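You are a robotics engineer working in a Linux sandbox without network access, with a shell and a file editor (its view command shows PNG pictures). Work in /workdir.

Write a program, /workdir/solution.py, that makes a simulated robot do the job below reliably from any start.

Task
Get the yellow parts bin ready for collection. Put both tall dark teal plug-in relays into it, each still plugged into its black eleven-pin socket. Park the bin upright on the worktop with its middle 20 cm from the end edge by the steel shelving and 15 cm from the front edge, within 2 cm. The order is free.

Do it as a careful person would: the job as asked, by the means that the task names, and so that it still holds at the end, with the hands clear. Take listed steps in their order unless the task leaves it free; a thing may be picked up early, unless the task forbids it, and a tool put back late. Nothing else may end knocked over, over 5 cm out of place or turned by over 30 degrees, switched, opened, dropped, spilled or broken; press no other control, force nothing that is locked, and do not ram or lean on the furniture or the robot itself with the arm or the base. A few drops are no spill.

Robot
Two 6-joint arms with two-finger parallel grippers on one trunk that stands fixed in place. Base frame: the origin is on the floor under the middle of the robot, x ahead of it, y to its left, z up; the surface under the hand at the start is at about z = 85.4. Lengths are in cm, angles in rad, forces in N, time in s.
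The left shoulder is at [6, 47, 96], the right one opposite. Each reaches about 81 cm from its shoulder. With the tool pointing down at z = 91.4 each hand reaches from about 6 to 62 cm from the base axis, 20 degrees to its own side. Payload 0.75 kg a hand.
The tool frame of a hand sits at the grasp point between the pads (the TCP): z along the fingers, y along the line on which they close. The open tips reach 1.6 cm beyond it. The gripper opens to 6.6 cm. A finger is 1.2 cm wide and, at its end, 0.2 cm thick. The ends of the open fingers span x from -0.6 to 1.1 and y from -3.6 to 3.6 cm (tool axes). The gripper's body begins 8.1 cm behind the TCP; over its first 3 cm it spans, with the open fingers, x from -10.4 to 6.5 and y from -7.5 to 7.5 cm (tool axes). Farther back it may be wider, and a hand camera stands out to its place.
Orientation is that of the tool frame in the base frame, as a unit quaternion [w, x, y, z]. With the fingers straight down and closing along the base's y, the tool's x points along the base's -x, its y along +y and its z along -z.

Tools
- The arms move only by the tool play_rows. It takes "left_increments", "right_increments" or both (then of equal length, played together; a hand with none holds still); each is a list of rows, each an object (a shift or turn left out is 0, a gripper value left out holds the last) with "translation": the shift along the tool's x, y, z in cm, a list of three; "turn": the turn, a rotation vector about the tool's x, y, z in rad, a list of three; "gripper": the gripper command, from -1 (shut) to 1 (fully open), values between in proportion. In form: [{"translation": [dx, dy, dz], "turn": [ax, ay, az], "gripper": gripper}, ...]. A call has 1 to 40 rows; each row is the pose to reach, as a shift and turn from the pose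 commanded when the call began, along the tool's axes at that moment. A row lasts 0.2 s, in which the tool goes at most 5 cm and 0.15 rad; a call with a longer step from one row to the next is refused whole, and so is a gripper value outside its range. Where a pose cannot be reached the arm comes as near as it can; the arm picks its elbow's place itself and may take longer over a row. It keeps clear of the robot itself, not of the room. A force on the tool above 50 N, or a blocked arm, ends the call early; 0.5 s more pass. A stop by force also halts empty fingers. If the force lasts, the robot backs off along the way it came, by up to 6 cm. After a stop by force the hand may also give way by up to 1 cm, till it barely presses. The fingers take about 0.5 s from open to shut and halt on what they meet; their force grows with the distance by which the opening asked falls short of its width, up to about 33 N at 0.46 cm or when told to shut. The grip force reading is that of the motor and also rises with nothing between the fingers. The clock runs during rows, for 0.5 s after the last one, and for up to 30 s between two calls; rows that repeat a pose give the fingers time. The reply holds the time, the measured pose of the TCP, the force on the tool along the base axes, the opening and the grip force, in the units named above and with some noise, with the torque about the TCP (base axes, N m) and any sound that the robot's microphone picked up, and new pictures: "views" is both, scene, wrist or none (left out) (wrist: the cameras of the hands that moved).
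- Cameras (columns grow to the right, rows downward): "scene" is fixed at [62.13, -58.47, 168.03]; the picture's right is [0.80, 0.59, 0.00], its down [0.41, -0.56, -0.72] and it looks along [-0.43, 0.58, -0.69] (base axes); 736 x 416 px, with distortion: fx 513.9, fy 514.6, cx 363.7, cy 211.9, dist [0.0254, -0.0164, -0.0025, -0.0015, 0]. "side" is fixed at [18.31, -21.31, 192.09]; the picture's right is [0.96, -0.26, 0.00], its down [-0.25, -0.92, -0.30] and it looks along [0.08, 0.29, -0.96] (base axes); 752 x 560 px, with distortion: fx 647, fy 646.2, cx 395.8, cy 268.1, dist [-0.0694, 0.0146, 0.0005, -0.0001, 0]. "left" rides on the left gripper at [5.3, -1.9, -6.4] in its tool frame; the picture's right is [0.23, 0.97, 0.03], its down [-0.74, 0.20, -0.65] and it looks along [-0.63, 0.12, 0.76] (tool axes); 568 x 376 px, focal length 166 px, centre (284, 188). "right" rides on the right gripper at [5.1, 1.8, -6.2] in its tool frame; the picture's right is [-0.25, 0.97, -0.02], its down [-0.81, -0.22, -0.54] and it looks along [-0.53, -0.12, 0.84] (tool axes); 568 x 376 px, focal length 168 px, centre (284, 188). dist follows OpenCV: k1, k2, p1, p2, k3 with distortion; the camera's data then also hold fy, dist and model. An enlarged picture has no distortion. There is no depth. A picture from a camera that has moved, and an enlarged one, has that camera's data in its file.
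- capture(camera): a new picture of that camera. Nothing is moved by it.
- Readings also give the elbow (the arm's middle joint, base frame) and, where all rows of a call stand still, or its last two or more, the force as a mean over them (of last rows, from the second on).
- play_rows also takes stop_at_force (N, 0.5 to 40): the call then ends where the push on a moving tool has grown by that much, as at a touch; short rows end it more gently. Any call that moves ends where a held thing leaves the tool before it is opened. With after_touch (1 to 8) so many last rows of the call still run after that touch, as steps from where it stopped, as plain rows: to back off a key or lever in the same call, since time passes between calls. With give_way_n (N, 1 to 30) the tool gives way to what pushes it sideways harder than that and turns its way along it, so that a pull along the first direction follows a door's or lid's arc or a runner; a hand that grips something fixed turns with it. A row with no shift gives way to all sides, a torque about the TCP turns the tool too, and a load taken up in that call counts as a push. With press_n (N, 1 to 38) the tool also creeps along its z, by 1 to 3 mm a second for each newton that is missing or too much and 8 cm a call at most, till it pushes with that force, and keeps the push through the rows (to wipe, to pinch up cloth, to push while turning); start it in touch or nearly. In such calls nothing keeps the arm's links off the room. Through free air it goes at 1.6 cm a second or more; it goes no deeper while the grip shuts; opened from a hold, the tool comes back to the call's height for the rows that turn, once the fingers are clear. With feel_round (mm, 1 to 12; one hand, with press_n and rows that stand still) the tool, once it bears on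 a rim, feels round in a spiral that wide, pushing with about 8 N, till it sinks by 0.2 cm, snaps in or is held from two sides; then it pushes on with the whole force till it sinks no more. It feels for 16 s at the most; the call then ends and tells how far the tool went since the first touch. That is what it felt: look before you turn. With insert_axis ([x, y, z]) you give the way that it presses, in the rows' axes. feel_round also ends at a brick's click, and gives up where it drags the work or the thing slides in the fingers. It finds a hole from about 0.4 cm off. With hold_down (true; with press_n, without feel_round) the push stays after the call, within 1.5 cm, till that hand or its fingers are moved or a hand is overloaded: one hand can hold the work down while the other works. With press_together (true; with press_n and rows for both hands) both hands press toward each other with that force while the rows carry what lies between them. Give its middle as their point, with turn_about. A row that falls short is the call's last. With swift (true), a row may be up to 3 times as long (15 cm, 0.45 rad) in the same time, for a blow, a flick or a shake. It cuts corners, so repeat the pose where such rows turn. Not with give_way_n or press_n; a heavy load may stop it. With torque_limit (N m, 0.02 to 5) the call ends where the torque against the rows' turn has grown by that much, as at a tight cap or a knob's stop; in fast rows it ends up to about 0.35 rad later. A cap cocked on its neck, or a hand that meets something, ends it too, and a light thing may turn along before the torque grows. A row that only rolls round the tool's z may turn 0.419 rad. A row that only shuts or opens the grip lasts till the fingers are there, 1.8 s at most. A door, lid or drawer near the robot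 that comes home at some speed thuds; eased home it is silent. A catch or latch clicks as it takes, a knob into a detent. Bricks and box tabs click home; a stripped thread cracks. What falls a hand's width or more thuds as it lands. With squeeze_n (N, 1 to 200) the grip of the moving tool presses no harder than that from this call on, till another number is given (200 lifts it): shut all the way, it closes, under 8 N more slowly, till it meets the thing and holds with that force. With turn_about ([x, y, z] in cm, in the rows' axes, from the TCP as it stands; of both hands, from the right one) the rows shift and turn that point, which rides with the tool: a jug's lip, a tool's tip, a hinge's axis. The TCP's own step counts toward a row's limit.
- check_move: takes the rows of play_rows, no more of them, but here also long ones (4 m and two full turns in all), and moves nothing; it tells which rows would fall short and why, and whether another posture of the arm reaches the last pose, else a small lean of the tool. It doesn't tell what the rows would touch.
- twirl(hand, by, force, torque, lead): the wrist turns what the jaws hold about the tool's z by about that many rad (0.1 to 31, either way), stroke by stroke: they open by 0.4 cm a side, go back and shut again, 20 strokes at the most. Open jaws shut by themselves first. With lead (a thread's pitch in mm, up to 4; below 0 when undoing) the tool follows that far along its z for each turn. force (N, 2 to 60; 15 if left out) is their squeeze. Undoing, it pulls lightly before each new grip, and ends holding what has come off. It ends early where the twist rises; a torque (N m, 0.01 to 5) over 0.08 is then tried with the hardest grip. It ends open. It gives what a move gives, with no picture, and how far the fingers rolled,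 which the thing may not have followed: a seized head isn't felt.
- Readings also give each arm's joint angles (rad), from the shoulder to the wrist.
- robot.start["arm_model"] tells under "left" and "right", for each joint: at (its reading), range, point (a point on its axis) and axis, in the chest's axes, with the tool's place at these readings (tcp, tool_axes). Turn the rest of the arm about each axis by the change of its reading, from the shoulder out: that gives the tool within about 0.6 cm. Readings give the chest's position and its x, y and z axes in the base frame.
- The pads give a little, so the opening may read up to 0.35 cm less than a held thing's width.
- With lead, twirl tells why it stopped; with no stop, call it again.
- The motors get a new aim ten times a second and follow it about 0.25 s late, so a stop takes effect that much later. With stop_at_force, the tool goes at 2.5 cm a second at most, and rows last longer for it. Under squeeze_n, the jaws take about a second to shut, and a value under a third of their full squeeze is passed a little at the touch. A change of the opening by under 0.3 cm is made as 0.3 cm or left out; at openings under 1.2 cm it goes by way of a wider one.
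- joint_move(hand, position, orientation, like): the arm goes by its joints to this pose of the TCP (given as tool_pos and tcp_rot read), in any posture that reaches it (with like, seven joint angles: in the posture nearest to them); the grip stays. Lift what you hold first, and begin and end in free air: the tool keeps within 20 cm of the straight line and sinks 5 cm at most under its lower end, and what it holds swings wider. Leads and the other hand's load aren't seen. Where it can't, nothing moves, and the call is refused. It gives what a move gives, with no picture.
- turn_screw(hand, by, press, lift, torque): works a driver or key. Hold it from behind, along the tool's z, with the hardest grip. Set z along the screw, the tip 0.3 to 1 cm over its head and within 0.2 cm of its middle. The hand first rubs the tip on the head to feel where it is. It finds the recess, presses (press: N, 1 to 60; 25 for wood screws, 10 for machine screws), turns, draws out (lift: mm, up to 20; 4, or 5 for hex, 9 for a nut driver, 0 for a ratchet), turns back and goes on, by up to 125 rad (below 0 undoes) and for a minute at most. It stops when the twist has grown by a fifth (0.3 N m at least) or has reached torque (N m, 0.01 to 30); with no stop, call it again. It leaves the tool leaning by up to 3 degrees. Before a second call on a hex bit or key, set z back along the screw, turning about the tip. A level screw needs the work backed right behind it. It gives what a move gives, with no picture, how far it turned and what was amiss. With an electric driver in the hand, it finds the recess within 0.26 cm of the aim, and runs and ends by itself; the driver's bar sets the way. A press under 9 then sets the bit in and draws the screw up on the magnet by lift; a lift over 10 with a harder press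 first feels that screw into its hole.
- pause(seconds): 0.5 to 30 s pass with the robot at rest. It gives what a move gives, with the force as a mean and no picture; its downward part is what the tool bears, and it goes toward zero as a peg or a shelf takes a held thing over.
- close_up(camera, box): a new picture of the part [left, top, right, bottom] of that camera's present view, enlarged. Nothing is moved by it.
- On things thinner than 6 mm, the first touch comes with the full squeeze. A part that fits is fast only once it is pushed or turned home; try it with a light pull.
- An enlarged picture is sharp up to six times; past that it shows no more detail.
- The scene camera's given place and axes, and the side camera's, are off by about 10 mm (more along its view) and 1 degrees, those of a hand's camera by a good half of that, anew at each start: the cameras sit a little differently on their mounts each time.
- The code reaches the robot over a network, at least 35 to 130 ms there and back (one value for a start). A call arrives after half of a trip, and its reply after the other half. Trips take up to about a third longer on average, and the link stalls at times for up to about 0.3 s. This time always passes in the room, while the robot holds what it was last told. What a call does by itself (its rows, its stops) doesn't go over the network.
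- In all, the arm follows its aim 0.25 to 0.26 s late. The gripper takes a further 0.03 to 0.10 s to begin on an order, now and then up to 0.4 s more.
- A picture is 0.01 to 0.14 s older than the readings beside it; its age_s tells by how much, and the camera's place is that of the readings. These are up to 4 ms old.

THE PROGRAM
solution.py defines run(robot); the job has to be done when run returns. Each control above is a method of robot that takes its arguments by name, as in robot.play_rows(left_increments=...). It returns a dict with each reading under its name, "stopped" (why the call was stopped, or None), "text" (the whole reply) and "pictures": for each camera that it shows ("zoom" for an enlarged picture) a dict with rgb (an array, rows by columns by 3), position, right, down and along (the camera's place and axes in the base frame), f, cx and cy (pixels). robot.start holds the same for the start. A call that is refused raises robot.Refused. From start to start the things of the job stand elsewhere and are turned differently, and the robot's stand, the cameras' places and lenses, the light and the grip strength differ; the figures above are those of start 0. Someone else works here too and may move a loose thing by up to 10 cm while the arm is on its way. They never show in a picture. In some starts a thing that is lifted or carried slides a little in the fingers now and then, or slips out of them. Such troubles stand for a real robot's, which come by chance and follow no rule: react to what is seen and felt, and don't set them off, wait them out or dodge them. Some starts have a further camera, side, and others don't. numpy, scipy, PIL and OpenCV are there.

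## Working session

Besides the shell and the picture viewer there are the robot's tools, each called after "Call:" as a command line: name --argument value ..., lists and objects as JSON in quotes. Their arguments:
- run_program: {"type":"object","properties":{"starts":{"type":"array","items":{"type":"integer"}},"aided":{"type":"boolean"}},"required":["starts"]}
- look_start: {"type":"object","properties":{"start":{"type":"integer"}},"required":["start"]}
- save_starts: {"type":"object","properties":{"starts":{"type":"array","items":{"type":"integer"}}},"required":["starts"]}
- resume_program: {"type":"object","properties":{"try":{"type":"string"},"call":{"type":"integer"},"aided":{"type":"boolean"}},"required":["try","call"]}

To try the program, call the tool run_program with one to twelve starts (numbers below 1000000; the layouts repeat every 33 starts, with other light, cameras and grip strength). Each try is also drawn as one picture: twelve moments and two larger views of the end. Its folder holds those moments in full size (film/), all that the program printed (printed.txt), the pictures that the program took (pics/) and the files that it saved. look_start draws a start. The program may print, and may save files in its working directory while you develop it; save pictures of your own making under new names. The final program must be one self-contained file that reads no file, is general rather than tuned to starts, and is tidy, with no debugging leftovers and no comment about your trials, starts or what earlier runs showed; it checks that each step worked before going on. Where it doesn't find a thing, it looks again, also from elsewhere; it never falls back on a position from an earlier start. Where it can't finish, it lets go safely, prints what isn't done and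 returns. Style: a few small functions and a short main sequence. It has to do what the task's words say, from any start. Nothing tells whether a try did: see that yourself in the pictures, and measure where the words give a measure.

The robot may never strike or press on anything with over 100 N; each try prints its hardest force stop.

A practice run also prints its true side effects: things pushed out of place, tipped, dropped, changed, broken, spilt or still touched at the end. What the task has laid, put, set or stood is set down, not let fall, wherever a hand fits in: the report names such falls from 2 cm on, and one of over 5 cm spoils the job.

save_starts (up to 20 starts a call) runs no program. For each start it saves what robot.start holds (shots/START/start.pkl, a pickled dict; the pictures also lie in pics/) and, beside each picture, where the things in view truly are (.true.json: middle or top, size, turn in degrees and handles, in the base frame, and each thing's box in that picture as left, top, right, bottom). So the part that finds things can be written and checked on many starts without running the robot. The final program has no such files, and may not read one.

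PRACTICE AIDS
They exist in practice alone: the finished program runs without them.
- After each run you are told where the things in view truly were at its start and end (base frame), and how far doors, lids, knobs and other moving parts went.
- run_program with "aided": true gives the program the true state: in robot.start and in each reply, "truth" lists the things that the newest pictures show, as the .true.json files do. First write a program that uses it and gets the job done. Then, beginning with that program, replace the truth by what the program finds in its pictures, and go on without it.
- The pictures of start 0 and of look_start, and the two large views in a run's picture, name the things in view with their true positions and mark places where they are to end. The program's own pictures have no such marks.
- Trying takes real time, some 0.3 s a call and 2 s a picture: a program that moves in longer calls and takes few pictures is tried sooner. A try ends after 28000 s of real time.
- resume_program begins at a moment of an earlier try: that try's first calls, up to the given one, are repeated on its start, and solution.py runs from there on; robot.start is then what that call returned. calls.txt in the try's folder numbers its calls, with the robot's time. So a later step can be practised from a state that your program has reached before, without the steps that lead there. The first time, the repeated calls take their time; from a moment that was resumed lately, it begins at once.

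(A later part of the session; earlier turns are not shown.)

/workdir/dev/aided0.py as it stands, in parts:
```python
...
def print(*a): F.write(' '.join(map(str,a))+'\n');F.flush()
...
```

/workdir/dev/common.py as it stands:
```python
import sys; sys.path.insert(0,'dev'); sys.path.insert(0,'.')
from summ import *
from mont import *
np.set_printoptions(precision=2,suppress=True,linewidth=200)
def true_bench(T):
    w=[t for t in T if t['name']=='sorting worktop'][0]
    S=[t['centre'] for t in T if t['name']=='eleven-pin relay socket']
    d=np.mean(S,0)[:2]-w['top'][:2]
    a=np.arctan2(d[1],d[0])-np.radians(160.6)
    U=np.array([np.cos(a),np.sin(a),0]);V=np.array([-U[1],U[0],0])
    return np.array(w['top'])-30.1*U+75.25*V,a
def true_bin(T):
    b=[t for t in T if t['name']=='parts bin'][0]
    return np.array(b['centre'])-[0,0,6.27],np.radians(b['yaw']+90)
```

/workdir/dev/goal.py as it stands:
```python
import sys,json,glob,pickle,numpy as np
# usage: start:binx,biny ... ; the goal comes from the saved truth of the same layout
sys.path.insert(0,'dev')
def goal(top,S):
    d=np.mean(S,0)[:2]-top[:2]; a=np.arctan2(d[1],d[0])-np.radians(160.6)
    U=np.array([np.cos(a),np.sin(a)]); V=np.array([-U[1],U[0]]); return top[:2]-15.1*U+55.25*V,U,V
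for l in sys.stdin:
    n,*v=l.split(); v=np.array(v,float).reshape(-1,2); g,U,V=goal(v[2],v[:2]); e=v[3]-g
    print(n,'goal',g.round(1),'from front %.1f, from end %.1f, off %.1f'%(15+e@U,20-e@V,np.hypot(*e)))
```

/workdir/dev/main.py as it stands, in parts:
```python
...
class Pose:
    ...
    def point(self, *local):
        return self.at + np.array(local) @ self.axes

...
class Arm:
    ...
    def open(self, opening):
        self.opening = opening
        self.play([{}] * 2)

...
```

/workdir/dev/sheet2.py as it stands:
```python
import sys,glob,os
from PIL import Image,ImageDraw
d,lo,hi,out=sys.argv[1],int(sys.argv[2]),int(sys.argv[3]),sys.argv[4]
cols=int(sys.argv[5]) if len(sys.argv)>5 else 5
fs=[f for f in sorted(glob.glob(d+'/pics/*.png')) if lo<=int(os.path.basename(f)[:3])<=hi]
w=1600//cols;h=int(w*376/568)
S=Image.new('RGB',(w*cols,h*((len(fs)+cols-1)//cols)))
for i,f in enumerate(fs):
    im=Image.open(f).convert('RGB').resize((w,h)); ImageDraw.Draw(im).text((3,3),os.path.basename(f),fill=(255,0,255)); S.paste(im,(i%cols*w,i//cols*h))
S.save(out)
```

```bash
cd /workdir && python3 dev/goal.py <<'E'
9900 32.4 -17.2 32.6 -21.4 55.4 -26 37 29.1
9901 28.9 -16.9 28.7 -21 51 -27.7 37.9 28.4
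9903 31.5 -18.7 31.1 -22.8 53 -30.5 42.4 26.3
9905 33.2 -20 32.8 -24.1 54.9 -31.5 43.6 25.2
9907 31.4 -22.4 31.6 -26.5 54.4 -30.9 35.9 24.1
9911 31.1 -18.3 30.7 -22.5 52.9 -29.6 40.5 27
9913 32.3 -24.9 32.4 -29 55.3 -33.5 36.6 20.3
9915 34.9 -23.6 35.1 -27.8 58 -31.8 38.3 22
9920 32.1 -17.7 32.3 -21.8 55.1 -26.2 36.4 28
9924 30.6 -21.7 30.5 -25.8 52.9 -31.9 38.2 24.3
9928 34.9 -13.7 34.5 -17.8 56.5 -25.4 45.5 31.4
9932 32.5 -18.7 32.7 -22.9 55.7 -26.8 35.6 27.4
E
for s in 9900 9901 9903 9905 9907 9911 9913 9915 9920 9924 9928 9932; do echo -n "$s: "; ls runs/020_start$s/pics | grep png | grep -v '^000' | sed 's/_left.png/L/;s/_right.png/R/;s/_zoom.png/z/' | tr '\n' ' '; echo; done; python3 dev/sheet2.py runs/020_start9900 48 175 /tmp/s9900.png 6; sed -n 318,450p solution.py
```

```text
9900 goal [37.3 28.4] from front 14.7, from end 19.2, off 0.8
9901 goal [37.9 28.1] from front 14.9, from end 19.7, off 0.3
9903 goal [42.6 25.8] from front 14.8, from end 19.5, off 0.5
9905 goal [43.6 24.7] from front 14.9, from end 19.5, off 0.5
9907 goal [35.8 23.3] from front 15.2, from end 19.2, off 0.8
9911 goal [41.  26.4] from front 14.5, from end 19.5, off 0.8
9913 goal [36.9 20.7] from front 14.7, from end 20.4, off 0.5
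9915 goal [38.6 22.1] from front 14.7, from end 20.1, off 0.3
9920 goal [36.5 28. ] from front 14.9, from end 20.0, off 0.1
9924 goal [38.4 23.5] from front 14.8, from end 19.2, off 0.8
9928 goal [45.8 30.9] from front 14.7, from end 19.5, off 0.6
9932 goal [36. 27.] from front 14.6, from end 19.5, off 0.6
9900: 003L 006L 008R 010R 013L 016L 019L 021L 024L 026L 042L 044L 046L 050z 053z 055z 065R 073z 075z 079z 081z 094z 096z 100z 102z 114z 117z 120z 123z 134z 137z 140z 143z 154z 156z 160z 162z 173z 175z 179z 181z 183z 194z 196z 200z 202z 213z 215z 219z 221z 233z 235z 238z 241z 251z 254z 257z 259z 270z 272z 275z 278z 
9901: 003L 006L 008R 010R 013L 017L 019L 021L 024L 026L 041L 043L 045L 049z 052z 054z 064R 077L 080z 082z 092L 094L 117L 121z 123z 125z 134R 148L 151z 153z 161L 163L 184L 186L 189L 191L 
9903: 003L 006L 008R 010R 013L 016L 019L 021L 024L 026L 031L 033L 035L 038L 040L 058L 060L 063L 065L 068L 084L 086L 088L 092z 095z 097z 106R 122L 125z 127z 136L 139L 160L 164z 166z 168z 176R 191L 193z 196z 203L 206L 226L 228L 231L 233L 
9905: 003L 006L 008R 010R 013L 016L 019L 021L 024L 026L 043L 045L 047L 050L 052L 068L 070L 072L 076z 079z 081z 091R 109L 111z 114z 122L 124L 145L 148z 151z 153z 163R 179L 181z 184z 191L 194L 213L 215L 217L 220L 
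9907: 003L 006L 008R 010R 013L 016L 019L 021L 024L 026L 044L 046L 048L 052z 055z 057z 067R 075z 077z 080z 082z 097z 099z 102z 104z 113R 130L 133z 135z 144L 146L 167L 170z 172z 175z 183R 199L 202z 204z 215L 218z 221z 224L 226z 228z 237L 239L 259L 261L 264L 266L 
9911: 003L 006L 008R 010R 013L 016L 019L 021L 024L 027L 043L 045L 047L 051z 054z 056z 066R 083L 086z 088z 098L 100L 123L 127z 129z 131z 140R 156L 158z 160z 168L 170L 190L 193L 195L 197L 
9913: 006L 009L 011R 013R 016L 019L 022L 024L 027L 030L 034L 036L 038L 055L 057L 059L 062L 064L 080L 082L 085L 089z 091z 094z 103R 118L 120z 123z 131L 133L 155L 158z 161z 163z 171R 186L 188z 190z 198L 200L 221L 223L 225L 227L 
9915: 003L 006L 008R 010R 013L 016L 019L 021L 024L 026L 041L 043L 045L 049z 052z 054z 064R 081L 084z 086z 096L 098L 121L 125z 127z 129z 138R 155L 157z 159z 171L 174z 178z 180L 182z 184z 193L 196L 216L 218L 221L 223L 
9920: 003L 006L 008R 011R 013L 017L 019L 021L 024L 026L 042L 044L 047L 051z 054z 056z 065R 082L 085z 087z 097L 099L 122L 126z 128z 130z 138R 154L 156z 158z 166L 168L 190L 192L 194L 196L 
9924: 004L 006L 009R 011R 013L 017L 019L 022L 024L 027L 044L 047L 049L 053z 056z 058z 060z 070R 087L 090z 092z 102L 104L 126L 129z 132z 134z 142R 157L 159z 161z 169L 172L 192L 194L 196L 198L 
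9928: 003L 006L 008R 010R 013L 015L 019L 021L 023L 026L 028L 032L 034L 036L 038L 056L 058L 060L 063L 065L 081L 083L 085L 089z 092z 094z 104R 120L 123z 125z 127z 140L 142z 145z 147L 150z 152z 161L 163L 185L 188z 191z 193z 200R 214L 216z 219z 226L 228L 248L 250L 252L 254L 
9932: 003L 006L 008R 010R 013L 016L 019L 021L 024L 026L 029L 033L 036L 038L 041L 044L 060L 062L 064L 067L 069L 085L 087L 089L 093z 096z 098z 107R 123L 126z 128z 137L 140L 161L 165z 167z 168R 172z 175z 183R 198L 200z 202z 210L 212L 233L 235L 237L 239L 
    if len(end) < 20:
        return None
    corner = frame.point(np.median(frame.local(end)[:, 0]), 0, 0)
    return Pose(corner, frame.yaw + np.pi / 2), view.rays(view.pixels(np.vstack([front, end])))


def fit_boxes(views, sizes, poses, outlines, z_weight):
    """Fit boxes that share a level to their outlines in each view, along with each view's own error.

    Gives their poses, or None if the outlines do not bear them out.
    """
    def unpack(x):
        places = x[1:1 + 3 * len(poses)].reshape(-1, 3)
        return [Pose([*p[:2], x[0]], p[2]) for p in places], x[1 + places.size:].reshape(-1, 6)

    def misses(x):
        fitted, errors = unpack(x)
        turns = Rotation.from_rotvec(errors[:, :3]).as_matrix()
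        eyes = [view.hand + error[3:] + turn @ (view.at - view.hand) for view, error, turn in zip(views, errors, turns)]
        return [np.concatenate([miss(pose.local(eye), rays @ turn.T @ pose.axes.T, size)
                                for eye, turn, rays in zip(eyes, turns, outline)])
                for size, pose, outline in zip(sizes, fitted, outlines)]

    def cost(x, scale):
        errors = unpack(x)[1]
        shared = errors.mean(0) * [1, 1, 1, 0, 0, 0]
        doubts = np.r_[np.ravel((errors - shared) * [50, 50, 50, 3, 3, 3]), shared[:3] * [20, 20, 12]]
        return np.r_[scale * np.arctan(np.concatenate(misses(x)) / scale), doubts, (x - guess) * weights]

    x = guess = np.r_[poses[0].at[2], np.ravel([[*p.at[:2], p.yaw] for p in poses]), np.zeros(6 * len(views))]
    weights = np.r_[z_weight, np.full(len(x) - 1, 0.1)]
    for scale in (2, 0.7, 0.3):
        x = least_squares(cost, x, args=(scale,), x_scale="jac", ftol=1e-4, max_nfev=40).x
    if abs(x[0] - guess[0]) < 3 and all(np.sum(np.abs(m) < 0.4) > max(40, 0.6 * len(m)) for m in misses(x)):
        return unpack(x)[0]


def see_bin(view, near):
    """The bin's pose from one close view, or None."""
    box = rough_bin([view], near, 12)
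    poses = box and fit_boxes([view], [BIN], [box], [[bin_outline(view, box)]], 6)
    return poses and poses[0]


def top_pattern():
    """Points round the white button and label of a relay's top, from the button, and steps outward from them."""
    angles = np.arange(16) * np.pi / 8
    ring = np.c_[np.cos(angles), np.sin(angles), 0 * angles]
    points, outward = [BUTTON + 0.5 * ring], [0.22 * ring]
    for side in (-1, 1):
        points += [np.linspace([-1.3, 1.06 + side * 0.48, 0], [1.3, 1.06 + side * 0.48, 0], 8),
                   np.linspace([side * 1.5, 0.76, 0], [side * 1.5, 1.36, 0], 8)]
        outward += [np.tile([0, 0.12 * side, 0], (8, 1)), np.tile([0.12 * side, 0, 0], (8, 1))]
    return np.vstack(points) - BUTTON, np.vstack(outward)


def top_match(view, grey, buttons, axes, width=1.0, strict=1.0):
    """How well a relay's top shows for each place of its button and each set of axes; 1 at best."""
    points, outward = top_pattern()
    probes = buttons[..., None, :] + np.vstack([points - width * outward, points + width * outward]) @ axes
    values = view.sample(grey, probes.reshape(len(buttons), -1, 3), 4)
    inner, outer = np.moveaxis(values.reshape(len(buttons), -1, 2, 6, 8), 2, 0)
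    contrast = np.tanh(3 * (inner - outer))
    contrast = np.maximum(contrast, -0.7 * contrast).mean(-1)  # A lamp's glare may outshine the white.
    return contrast.mean(-1) - strict * (0.3 * (contrast.mean(-1) - contrast.min(-1)) + inner.std((-1, -2)))


def refine_tops(view, grey, buttons, yaws):
    """The best matches near rough ones, and their poses. The pattern's size tells the height.

    The pattern may tilt, as the hand does against its readings.
    """
    random, rows = np.random.default_rng(0), np.arange(len(buttons))
    rays = (buttons - view.at) / np.linalg.norm(buttons - view.at, axis=1, keepdims=True)
    best = np.c_[buttons, yaws, 0 * yaws, 0 * yaws]
    for size in np.geomspace(1, 0.1, 20):
        steps = size * random.normal(size=(50, 7)) * [0.08, 0.08, 0, 0.07, 0.1, 0.1, 1]
        steps[0] = 0
        tried = best[:, None] + steps[:, :6]
        tried[..., :3] += steps[:, 6:] * rays[:, None]
        axes = Rotation.from_euler("zxy", tried[..., 3:].reshape(-1, 3)).inv().as_matrix().reshape(len(rows), -1, 3, 3)
        match, sharp = (top_match(view, grey, tried[..., :3], axes, width) for width in (1, 0.4))
        choice = (match + sharp - 2 * np.sum(tried[..., 4:] ** 2, axis=-1)).argmax(1)
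        best, matches = tried[rows, choice], match[rows, choice]
    return [(match, Pose(Pose(x[:3], x[3]).point(*-BUTTON), x[3])) for match, x in zip(matches, best)]


def top_candidates(view, near, radius):
    """Matches and poses of the likeliest relay tops round a point at about their height, the best first."""
    grey = np.log(view.rgb.min(-1) + 25)
    span = np.arange(-radius, radius, 0.1)
    points = near + grid(span, span, BUTTON[2])
    spots = -ndimage.gaussian_laplace(view.sample(grey, points, 4), 3.2)
    spots[spots < ndimage.maximum_filter(spots, 7)] = 0
    rays = points.reshape(-1, 3)[np.argsort(-spots, axis=None)[:120]] - view.at
    buttons = view.at + (rays[:, None] * np.geomspace(0.82, 1.18, 7)[:, None]).reshape(-1, 3)
    yaws = np.arange(-np.pi, np.pi, np.pi / 24)
    match = top_match(view, grey, buttons[:, None], np.array([Pose(UP, yaw).axes for yaw in yaws]), 1.5, 0)
    likely = np.argsort(-match.max(1))[:30]
    tops = refine_tops(view, grey, buttons[likely], yaws[match[likely].argmax(1)])
    return sorted(tops, key=lambda top: 0.02 * (top[1].at[2] - near[2]) ** 2 - top[0])


def lying_candidate(view, worktop, near, radius):
    """Match and pose of the likeliest relay on its side: a teal body with free flanks on a black socket."""
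    span = np.arange(-radius - 5, radius + 5, 0.2)
    points = at_height(near, worktop.at[2]) + grid(span, span, LYING_GRIP)
    back, along, _ = np.moveaxis(worktop.local(points), -1, 0)
    seen = view.sample(view.clear, points) * (back > 0.5) * (along < -8)
    pale = np.percentile(view.rgb[view.clear > 0], 75, axis=0)
    red, green, blue = np.moveaxis(view.sample(view.rgb, points) / pale, -1, 0)
    dark = np.clip(2 - 5 * np.maximum(red, green), -1, 1) * seen
    teal = np.clip(3 * (np.minimum(green, blue) - red) / (green + 0.03), 0, 1) * seen * (blue < 1.6 * green)
    offsets, tried = grid(*[np.linspace(-5, 5, 51)] * 2, 0), []
    for yaw in np.arange(-np.pi, np.pi, np.pi / 36):
        x, y, _ = np.moveaxis(Pose(0 * UP, yaw).local(offsets), -1, 0)
        long, wide = np.abs(x - 1) < 2.8, np.abs(y) < 1.75
        parts = (long & wide, (np.abs(x + 3) < 1.2) & wide,
                 long & wide & (np.abs(y) > 1.1), long & ~wide & (np.abs(y) < 2.8))
        body, socket, sides, flanks = (part / part.sum() for part in parts)
        colour = cv2.filter2D(teal, -1, body - socket)
        match = (0.4 * colour + 0.2 * cv2.filter2D(dark, -1, socket + sides - flanks)) * (colour > 0.1)
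        tried.append((match.max(), Relay(points.reshape(-1, 3)[match.argmax()], yaw, True)))
    return max(tried, key=lambda t: t[0])


def see_relays(view, worktop, near, radius, may_lie):
    """The relays that show round a point.

    A standing one is to be gripped along its socket, whose ends keep other things away from the fingers.
    """
    top_z = max(near[2] - STANDING_GRIP, worktop.at[2]) + RELAY_HEIGHT
    relays = []
```

View /tmp/s9900.png

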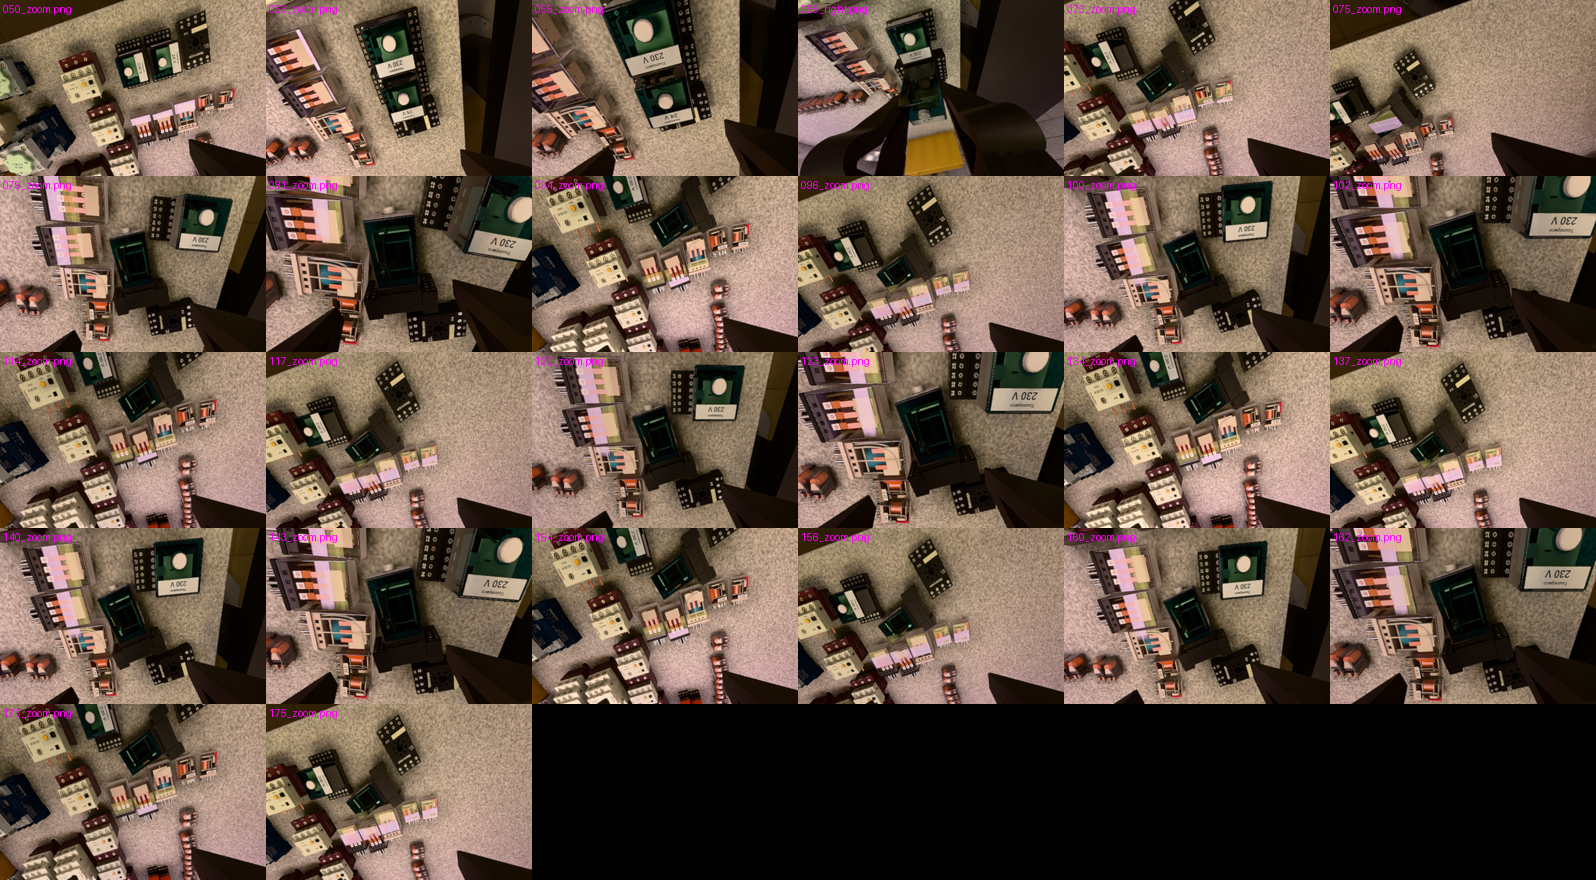

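View /workdir/runs/020_start9900/film.png

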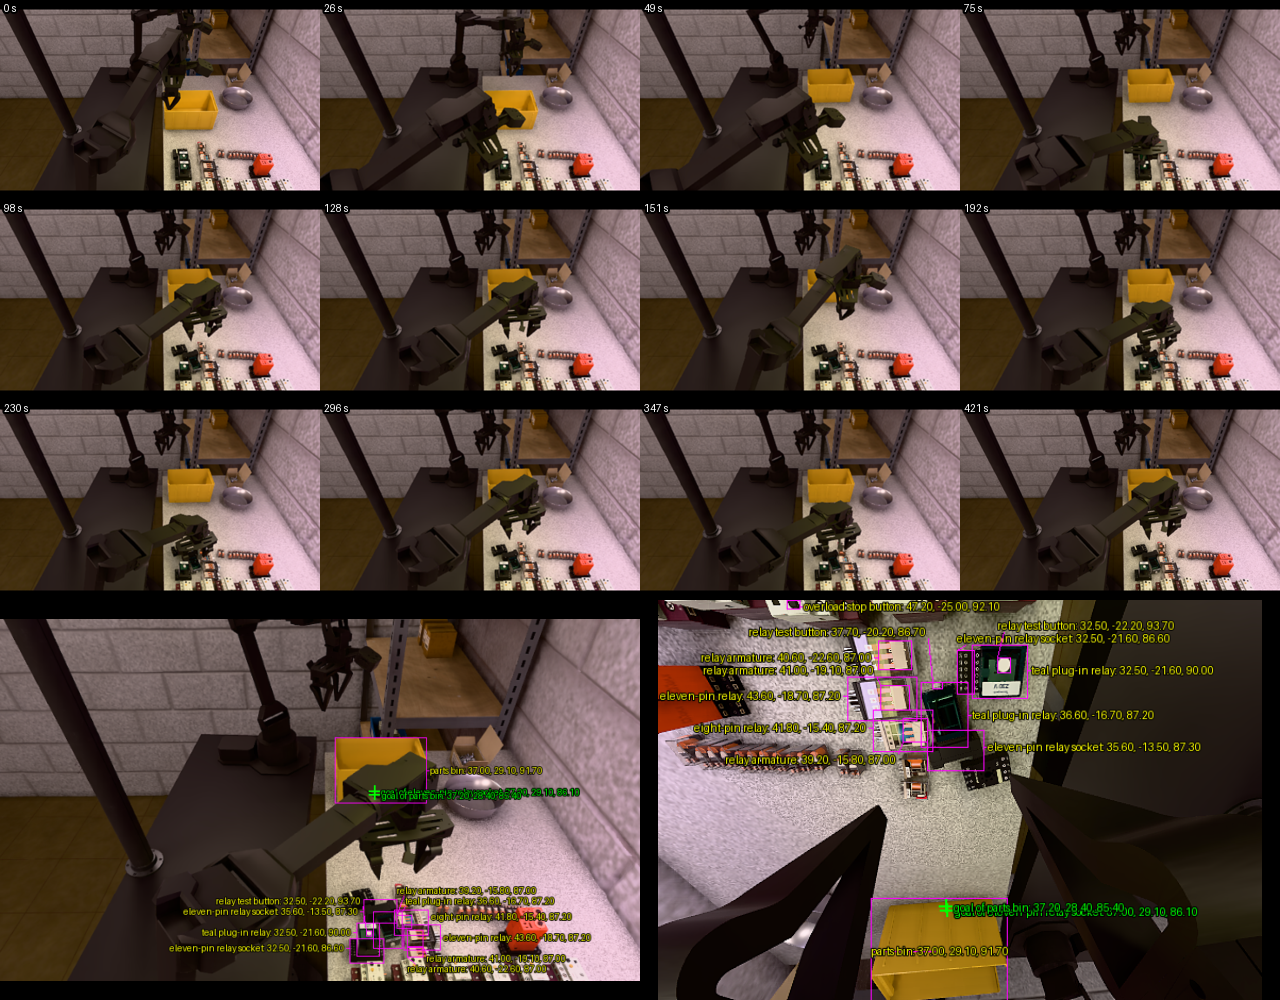

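```bash
cd /workdir && ls dev; cat dev/build.sh; cat dev/wrap*.py 2>/dev/null | head -90; sed -n 52,90p runs/020_start9900/calls.txt | tr '\n' ';'; python3 -c "
from PIL import Image
a=[Image.open(f'runs/020_start9900/pics/{n}_zoom.png').convert('RGB') for n in ('081','278')]
print(a[0].size)
S=Image.new('RGB',(1600,530))
for i,x in enumerate(a): S.paste(x.resize((800,530)).point(lambda v:int(255*(v/255)**0.6)),(800*i,0))
S.save('/tmp/a.png')"
```

```text
C.pkl
D.pkl
a.png
aided0.py
b.png
build.sh
c.png
collect1.py
common.py
g1.py
g2.py
goal.py
hang.py
lay.py
m.py
main.py
main_v1.py
main_v2.py
main_v3.py
main_v4.py
main_v5.py
main_v6.py
main_v7.py
main_v8.py
main_v9.py
mkset.py
mont.py
rep.py
rep.sh
replay.py
set.pkl
sheet2.py
show.py
show2.py
stiff.py
summ.py
t1.py
t10.py
t11.py
t12.py
t13.py
t14.py
t15.py
t2.py
t3.py
t30.py
t31.py
t32.py
t33.py
t34.py
t35.py
t36.py
t37.py
t4.py
t40.py
t41.py
t42.py
t43.py
t44.py
t45.py
t46.py
t47.py
t48.py
t49.py
t5.py
t50.py
t6.py
t7.py
t8.py
t9.py
tr.py
vis.py
wrap.py
x_resume.py
#!/bin/bash
cd /workdir; cat dev/main.py dev/wrap.py $1 > solution.py; python3 -c "import solution"


# ======== development logging
import pickle as _pk, time as _tm, traceback as _tb
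np.set_printoptions(precision=2, suppress=True, linewidth=250)
_LOG, _OUT, _LAST = [], [], [None]
def _say(*a): _OUT.append(' '.join(map(str, a)))
def _fmt(x):
    if isinstance(x, Pose): return '<%.1f %.1f %.1f %.0fd%s>' % (*x.at, np.degrees(x.yaw), ' L' * getattr(x, 'lying', 0))
    if isinstance(x, Cell): return ''
    if isinstance(x, Arm): return x.side
    if isinstance(x, View): return 'V%s' % getattr(x, 'n', '?')
    if isinstance(x, (float, np.floating)): return '%.2f' % x
    if isinstance(x, np.ndarray): return str(x) if x.size < 7 else 'a%d' % len(x)
    if isinstance(x, Rotation): return 'R'
    if isinstance(x, (list, tuple)):
        s = '(' + ', '.join(map(_fmt, x)) + ')'
        return s if len(s) < 200 and '-200' not in s and '11.40' not in s else '..'
    return str(x)
def _trace(name):
    f = globals().get(name)
    if f is None: return
    def g(*a, **k):
        t = _tm.process_time(); r = f(*a, **k)
        _say('*', name, _fmt(a[:1]), '->', _fmt((a[0].worktop, a[0].bin) if name == 'survey' else r)); return r
    globals()[name] = g
for _n in 'camera_shift survey see_bin find_relay lying_candidate see_relays close_in move_relay hand_over look_into_bin relay_has_slid bin_is_there'.split(): _trace(_n)
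_vi = View.__init__
def _vinit(self, *a): _vi(self, *a); self.n = len(_LOG) - 1
View.__init__ = _vinit
class _Robot:
    def __init__(s, r): s._r, s.start, s.Refused = r, r.start, r.Refused; _LOG.append(('start', {}, r.start))
    def __getattr__(s, name):
        def call(**k):
            r = getattr(s._r, name)(**k); _LOG.append((name, k, r))
            if name == 'play_rows':
                h = 'left' if 'left_increments' in k else 'right'
                extra = [l for l in r['text'].split('\n') if not l.startswith(('left_', 'right_', 'time', 'chest', 'stops so')) and 'joints allow' not in l]
                _say('  ', len(_LOG) - 1, r['time_s'], h[0], r[h + '_tool_pos'], 'gap', r[h + '_finger_gap'], r[h + '_grip_force'], 'Fz', r[h + '_contact_force'][2], *[o for o in k if 'incr' not in o], *[e[:75] for e in extra])
            cur = [(t['name'][:4], t['centre'], t['yaw'], t.get('tilt')) for t in r.get('truth', []) if t['name'] in ('parts bin', 'eleven-pin relay socket')]
            new = [c for c in cur if c not in (_LAST[0] or [])]
            if new: _say('      T', *new)
            if cur: _LAST[0] = cur
            return r
        return call
_run = run
def run(robot):
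    try: _run(_Robot(robot))
    except Exception: _say(_tb.format_exc()); raise
    finally:
        open('out.txt', 'w').write('\n'.join(_OUT) + '\n'); _pk.dump(_LOG, open('log.pkl', 'wb'))
52 75.0 s play_rows;53 76.7 s play_rows;54 76.8 s capture;55 79.7 s play_rows;56 80.9 s play_rows;57 82.3 s play_rows;58 83.3 s play_rows;59 87.9 s play_rows;60 88.0 s close_up;61 91.1 s play_rows;62 91.2 s close_up;63 98.0 s play_rows;64 99.1 s play_rows;65 99.2 s close_up;66 101.7 s play_rows;67 101.8 s close_up;68 103.8 s play_rows;69 105.0 s play_rows;70 106.2 s play_rows;71 107.4 s play_rows;72 108.6 s play_rows;73 109.6 s play_rows;74 111.0 s play_rows;75 113.0 s play_rows;76 118.0 s play_rows;77 118.0 s close_up;78 121.5 s play_rows;79 121.5 s close_up;80 127.7 s play_rows;81 128.9 s play_rows;82 129.0 s close_up;83 131.4 s play_rows;84 131.5 s close_up;85 133.7 s play_rows;86 134.9 s play_rows;87 136.1 s play_rows;88 137.3 s play_rows;89 138.5 s play_rows;90 139.5 s play_rows;(568, 376)
```

View /tmp/a.png

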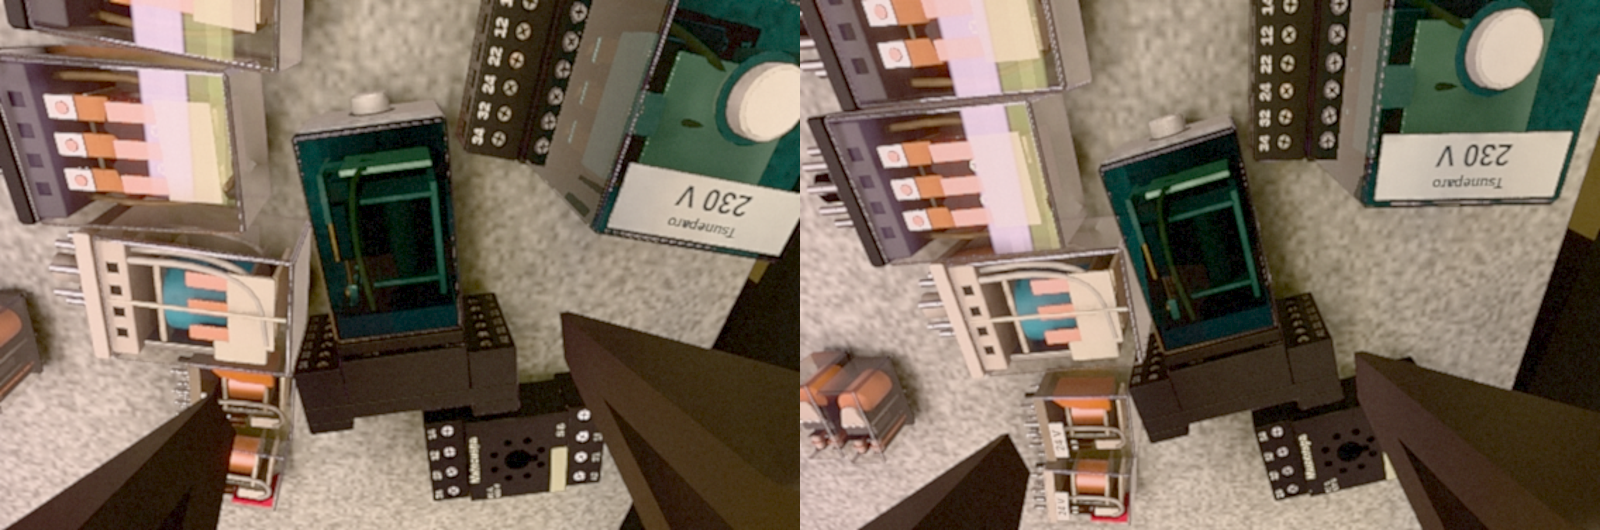

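```bash
cd /workdir && cat dev/x_resume.py; cat dev/rep.sh; sed -n 1,40p dev/replay.py; ls shots | tr '\n' ' '; cat runs/020_start9900/pics/081_zoom.json | head -40 | tr -d '\n ' 
```

```text
def _run(robot):
    now = robot.start
    robot.start = _pk.loads(__import__('zlib').decompress(__import__('base64').b64decode('eJzt1W1wXNV5AGBZ/jbQUjAJodQVSYgF2LI+bcng2Y2d4TooNmOXaRmwUGVppRURWllexTYujAlRjZllTPB1EmymJIUU04BDf3RiWppVIOWrJdSkLRTz5dhlIG6LO42dCYW4d/euZH0YZ/qj0870eX6s7p5z3nvOec95V1um7LxrRlnRLWFlbvr6bKavL9URrsxNyaY2ZsNr/7K8rCzbfVOqdf3iiuqq6lk9qc5sazaT6Wnty0RN19c2VDXWzquoqauqq4v+1DRULapvKY1q72vtz2SjQfOjyOqoO/oTjSl8FBoaSuPaM73ZtvZsa2emvz0Vja6uqi0MqJ9XEcUtHH5Zpn/dQNwbh9cWu6trS/2d3b1dqf7Wrra+xRULqxqa4tau/u6+4fdWV9XEjTdmunuzFW29XT2pwg6i9dQ1Fl5Z01RbWmJ1VVPTyGqbFtUXF13XWJoq1bM2s6EQWFPVGA2rW1RVXRONqK2vqmuZ1d/dlR6boEVVC6PXz2+samyME7Rw4ciwsRmqH52hYsvIyPE5KmQmGhOtoDhy0cmJT6aplKGFcbqGR0xIVNw8PlNx68RUNRQXWV8/kqmFpQnmVdRW1dQUF99QPzzZSKrqixmdX1dTONua2upo4pZZ7enU+mxFlKbubHemN150TbzoeRVNDVHI8Ji2jcX5rx++O8WPlnml21AzvmG4taUlzE2Lb28YlJXkzhpzh8OWsDJINu0/Mjhn3+ogeemeY09uX3NJkFzz3prK6DGVO3P0ZS6Ozqd3ZJ+48db3R14ZJI4OP2RvPhjsnb05lTtn4t0uBieeu7dgV5D4p9JD/lBdUSp3xqirXhx8coIwfm+QD4cn+PVx9z4MkhcUl7ym1HXySMMg8Xg8We43JpRAvKqju7996Hd+/mKQeHbC3t7bO7sw56iWEztvm/bp1xeMRKVyoyojTujcZwpRy4Pk0tuCYnyy9dzSLn9tbI3E4y8vTTJ0UbSBymNPRQfw0yV9D7w8K5U7a0yxxCfQt3bFS//+8AenOIH8xngDqdy5pyidOLqU8CD/wd8WvBDk3+4sik57dB3FqRlJ/d59qwq3ZKQllTt7fE2NOoSzxxfWqFM4Z2J5lY7h9QUX3P/9DUHitcr4Hp7c4KGO6y58ZEbNyZZk2cE4tcNR0QUaVXZxXue/Hy9+KFHac/KGiwsZPh6dw9j6ixfwldJmt4zM8nsnSoUwqhYLY+P1lkaNLGr4ITX2+o4fN7Z7wrhUKjejr7s9O9AfzVX4xzS1uLHi44yRBec+1jtwU9+mquiI+1NVNw30ZLvb+vvbNoW5M1v7U9G5r8/2D7Rnwx1hbmpxZJib3tsRD9kRNpcNhssmrQ23hqvDyuZJzZMHw3R1bmpHdlNfqhBS3tkYbrsj7p2cm3RFuHLlyqtORIofzWXZcO22ZecPHlm1b87gwmT0UXgaWrdk1ssP3H1DMoy6h1edXpCuLcyWrh891xVR9OMfbP3ZgZefS2Rum/LX22veS7x25eSNZ3x6X74YPaUjs6H3NMGLP3XV5tsXvJO4o70lituX/9SBX9x64xOHE/HUbT2Z3q7TRN+z5pfL3v/XQ4nVc7+57bGDz+VLb4unntQZXeSOLxSLI1fevjH6tm4o/vUsb98UfeuK70c0TVfxxzXxQKHofnEgN7m/a+3EWVdsnLSisbx58tYw3ZQrH6gZndg/OFVilw49PbMMAAAAAAAAAAAAAAAAAAAAAAAAAAAAAAAAAAAAAAAAAAAAAAAAAAAAAAAAAAAAAAAAAAAAAAAAAAAAAAAAAAAAAAAAAAAAAAAAAAAAAAAAAAAAAAAAAAAAAAAAAAAAAAAAAAAAAAAAAAAAAAAAAAAAAAAAAAAAAAAAAAAAAAAAAAAAAAAAAAAAAAAAAAAAAAAAAAAAAAAAAAAAAAAAAAAAAAAAAAAAAAAAAAAAAAAAAAAAAAAAAAAAAAAAAAAAAAAAAAAAAAAAAAAAAAAAAAAAAAAAAAAAAAAAAAAAAAAAAAAAAAAAAAAAAAAAAAAAAAAAAAAAAAAAAAAAAAAAAAAAAAAAAAAAAAAAAAAAAAAAAAAAAAAAAA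AAAAAAAAAAAAAAAAAAAAAAAAAAAAAAAAAAAAAAAAAAAAAAAAAAAAAAAAAAAAAAAAAAAAAAAAAAAAAAAAAAAAAAAAAAAAAAAAAAAAAAAAAAAAAAAAAAAAAAAAAAAAAAAAAAAAAAAAAAAAAAAAAAAAAAAAAAAAAAAAAAAAAAAAAAAAAAAAAAAAAAAAAAAAAAAAAAAAAAAAAAAAAAAAAAAAAAAAAAAAAAAAAAAAAAAAAAAAAAAAAAAAAAAAAAAAAAAAAAAAAAAAAAAAAAAAAAAAAAAAAAAAAAAAAAAAAAAAAAAAAAAAAAAAAAAAAAAAAAAAAAAAAAAAAAAAAAAAAAAAAAAAAAAAAAAAAAAAAAAAAAAAAAAAAAAAAAAAAAAAAAAAAAAAAAAAAAAAAAAAAAAAAAAAAAAAAAAAAAAAAAAAAAAAAAAAAAAAAAAAAAAAAAAAAAAAAAAAD4n7OzbVL8EGbDtQO5KT2pzmx4S1iZm9GXWd+d7c70hukF6drmssEwXb81XB1WNk9qnhx9uWLbsvP/ZdW+OYNH6pPHK9dsf/LY3OTsvcHBm8MbkoV35ab2d3els6eJvqH52elLdv9DfvqPPrHq1d/8t0Tt23svPnz7H+WL0VM6MhtON/W7y6tOXPTh24lv9J5z+9Dz+xOXnb/z72emDyfiqdt6Mr1dp4m+/zuPvtL6pUOJT/zk2o9/b/+ziV+mfn647VvvFKdO/26QTG26N7IrV96+MQyS64aKGYq+bYq+dW2Jv01t60q1rg+DxDd2ZJ+48db309dNmG/FxkkrGsubJ28N023blg49PfN/54wBAAAAAAAAAAAAAAAAAAAAAAAAAAAAAAAAAAAAAAAAAAAAAAAAAAAAAAAAAAAAAAAAAAAAAAAAAAAAAAAAAAAAAAAAAAAAAAAAAAAAAAAAAAAAAAAAAAAAAAAAAAAAAAAAAAAAAAAAAAAAAAAAAAAAAAAAAAAAAAAAAAAAAAAAAAAAAAAAAAAAAAAAAAAAAAAAAAAAAAAAAAAAAAAAAAAAAAAAAAAAAAAAAAAAAAAAAAAAAAAAAAAAAAAAAAAAAAAAAAAAAAAAAAAAAAAAAAAAAAAAAAAAAAAAAAAAAAAAAAAAAAAAAAAAAAAAAAAAAAAAAAAAAAAAAAAAAAAAAAAAAAAAAAAAAAAAAAAAAAAAAAAAAAAAAAAAAAAAAAAAAAAAAAAAAAAAAAAAAAAAAAAAAAAAAAAAAAAAAAAAAAAAAAAAAAAAAAAAAAAAAAAAAAAAAAAAAAAAAAAAAAAAAAAAAAAAAAAAAAAAAAAAAAAAAAAAAAAAAAAAAAAAAAAAAAAAAAAAAAAAAAAAAAAAAAAAAAAAAAAAAAAAAAAAAAAAAAAAAAAAAAAAAAAAAAAAAAAAAAAAAAAAAAAAAAAAAAAAAAAAAAAAAAAAAAAAAAAAAAAAAAAAAAAAAAAAAAAAAAAAAAAAAAAAAAAAAAAAAAAAAAAAAAAAAAAAAAAAAAAAAAAAAAAAAAAAAAAAAAAAAAAAAAAAAAAAAAAAAAAAAAAAAAAAAAAAAAAAAAAAAAAAAAAAAAAAAAAAAAAAAAAAAAAAAAAAAAAAAAAAAAAAAAAAAAAAAAAAAAAAAAAAAAAAAAAAAAAAAAAAAAAAAOD/iZ1/Pi1+CLPh2oGB3My2/ptab8p0pHrCW8LKdGf0kStvy4YtYWWQOHr/pH2dhy8PEs/etfjtwQMbguG3BIn3Hu6+YOCFM4PEF778safP++RDQeLEPbffvfSVp6Ko+94aOP7hJ1O5qf1tvV2pwqsKbxuakfncVy+54+4gWXpIFVrzH876uyW7di4NEv+Rq//BnkfWFFtH5hl+KLYmvvXm4427V5dFb3h1y+c7N7emTvfe1df8/p92PBUkJ3396f98af0/fsTYaJV9me7e7PAqk+eXZk4GW+KHoXPrilKn7h6zwl/VPfev+h54edaSILl0cM6+VUcGg+QV0eecfavj7oZkKbrh47OWRCOD5Gd/dvPBYO/suLvpaCF4XZC8dEnpNcteLfRuLnW/UXjlb0fdA09uX1N5PEguicdFm5zStrF7/fAeJ2Q3yB8dneYjO17/+vHLvhgk3rr8hYY9124au4mJ0WMP6fTR+Tdmlr9Rtv97QeLdLz+844y33gzyr6x8cM8Prnm+FB1+9+qzvrIiim669uy1K34c5K88Ou2ufX/xTNx9y+xDT/z4uj8M8oPvHnxs2zfnRhfxRNXydx6aE+1x2vqe7o5UcZfbYqnc5Gx7Xxhn58U1lcee3B5lZ0/0Z80lQbIuPoxUbmY2k+lpbduYGsnQcD5GXfhNP5remnmpIl7GBQt/cuTCZfNHZg8SpfXEeyyNHWkN8iOrHEhfWqizu+P6OvD81776UEuQeO2y7z//nT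tbRk13KN3/WMUP7wsSn1mePLju/i1BsuytH+7+9qFroqhXr/9a5d/sT6Xv+b9dWend42tq6GRNlW7mqbtPXVMf0T3/WHzbhxINpWvfeG/Brrh70Z3FqYKh6srSuX/26uJNiLsv31+sv2DooqVR8LFoV8teHN1dKtihi4YLdslnOgui7T34keWUGF1O+SP7VxYqIUi8+WDin5/7rfP+W+X0K6ITBzquu/CRGTVB4p3ZxV+KqHCm/PSq3Hkrxkf/8X0bdn1x1cjVjbtvvfpLra88+kiQv7N0oU9e1PSjo+oo/d04G3uLk0TZeKbwtDyqoT+Js5H+s/GVk1g8XCObZ+wqH7j4yni9i8dXzvDU8YJKY0+1oIGBgar/AqD3+7E=')))
    cell = Cell(robot)
    for a in (cell.left, cell.right):
        a.read(robot.pause(seconds=0.5)); a.aim, a.aim_turn = a.at, a.turn
    cell.left.camera_shift = np.array([-0.31, 0.33, 0.52])
    cell.worktop = Pose([19.5, 46.1, 84.5], np.radians(6.4))
    cell.left.aim, cell.left.aim_turn = cell.worktop.point(4, -39, 27), downward(cell.worktop.yaw)
    cell.right.aim, cell.right.aim_turn = np.array([24, -31, ROUGH_TOP_Z + 27]), downward(0.5)
    for _ in range(2):
        survey(cell)
        move_bin(cell.left, cell.bin, Pose(cell.worktop.point(*PARK), cell.worktop.yaw))
#!/bin/bash
cut -c1-${2:-220} $1/printed.txt
import sys,pickle,re
sys.path.insert(0,'dev')
from common import *
from main import *
class FakeRobot:
    def __init__(s,start): s.start=start
def load(run):
    L=pickle.load(open(f'runs/{run}/log.pkl','rb')); out=open(f'runs/{run}/out.txt').read()
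    R=FakeRobot(L[0][2]); arms={s:Arm(R,s) for s in('left','right')}
    for s,v in re.findall(r'camera_shift \((\w+).*-> \[(.*)\]',out): arms[s].camera_shift=np.array(v.split(),float)
    V={}; T={}; cur={}
    for n,(name,k,r) in enumerate(L):
        for s,a in arms.items():
            if s+'_tool_pos' in r: a.read(r)
        T[n]=r.get('truth')
        if name in('capture','close_up'):
            V[n]=View(r['pictures']['zoom' if name=='close_up' else k['camera']],arms[k['camera']]); V[n].side=k["camera"]; V[n].turn=arms[k["camera"]].turn; V[n].n=n
    return L,V,T,out
def draw(im,view,pts,col,k=1):
    for p in view.pixels(np.array(pts)): cv2.circle(im,(int(round((p[0]+.5)*k-.5)),int(round((p[1]+.5)*k-.5))),1,col,-1)
0 1 10 11 12 13 14 15 16 17 18 19 2 20 21 22 23 24 25 26 27 28 29 3 30 31 32 33 34 35 36 37 38 39 4 5 6 7 8 9 {"position":[37.35,-20.95,101.25],"right":[-0.978,-0.205,0.0376],"down":[-0.1454,0.8004,0.5816],"along":[-0.1493,0.5634,-0.8126],"f":386.2,"cx":304.0,"cy":270.0,"age_s":0.018}
```

```bash
cd /workdir && python3 - <<'E'
import glob,os
from PIL import Image,ImageDraw
sel={'9907':[57,67,75,80,82,97,102,104,113,204,215,218],'9915':[159,171,174],'9928':[127,140,142],'9932':[161,165,167,168,172,175]}
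fs=[(s,glob.glob(f'runs/020_start{s}/pics/{n:03d}_*.png')[0]) for s,v in sel.items() for n in v]
cols=6;w=266;h=176
S=Image.new('RGB',(w*cols,h*((len(fs)+cols-1)//cols)))
for i,(s,f) in enumerate(fs):
    im=Image.open(f).convert('RGB').resize((w,h)); ImageDraw.Draw(im).text((3,3),s+' '+os.path.basename(f),fill=(255,0,255)); S.paste(im,(i%cols*w,i//cols*h))
S.save('/tmp/a.png')
E
```

```text
(no output)
```

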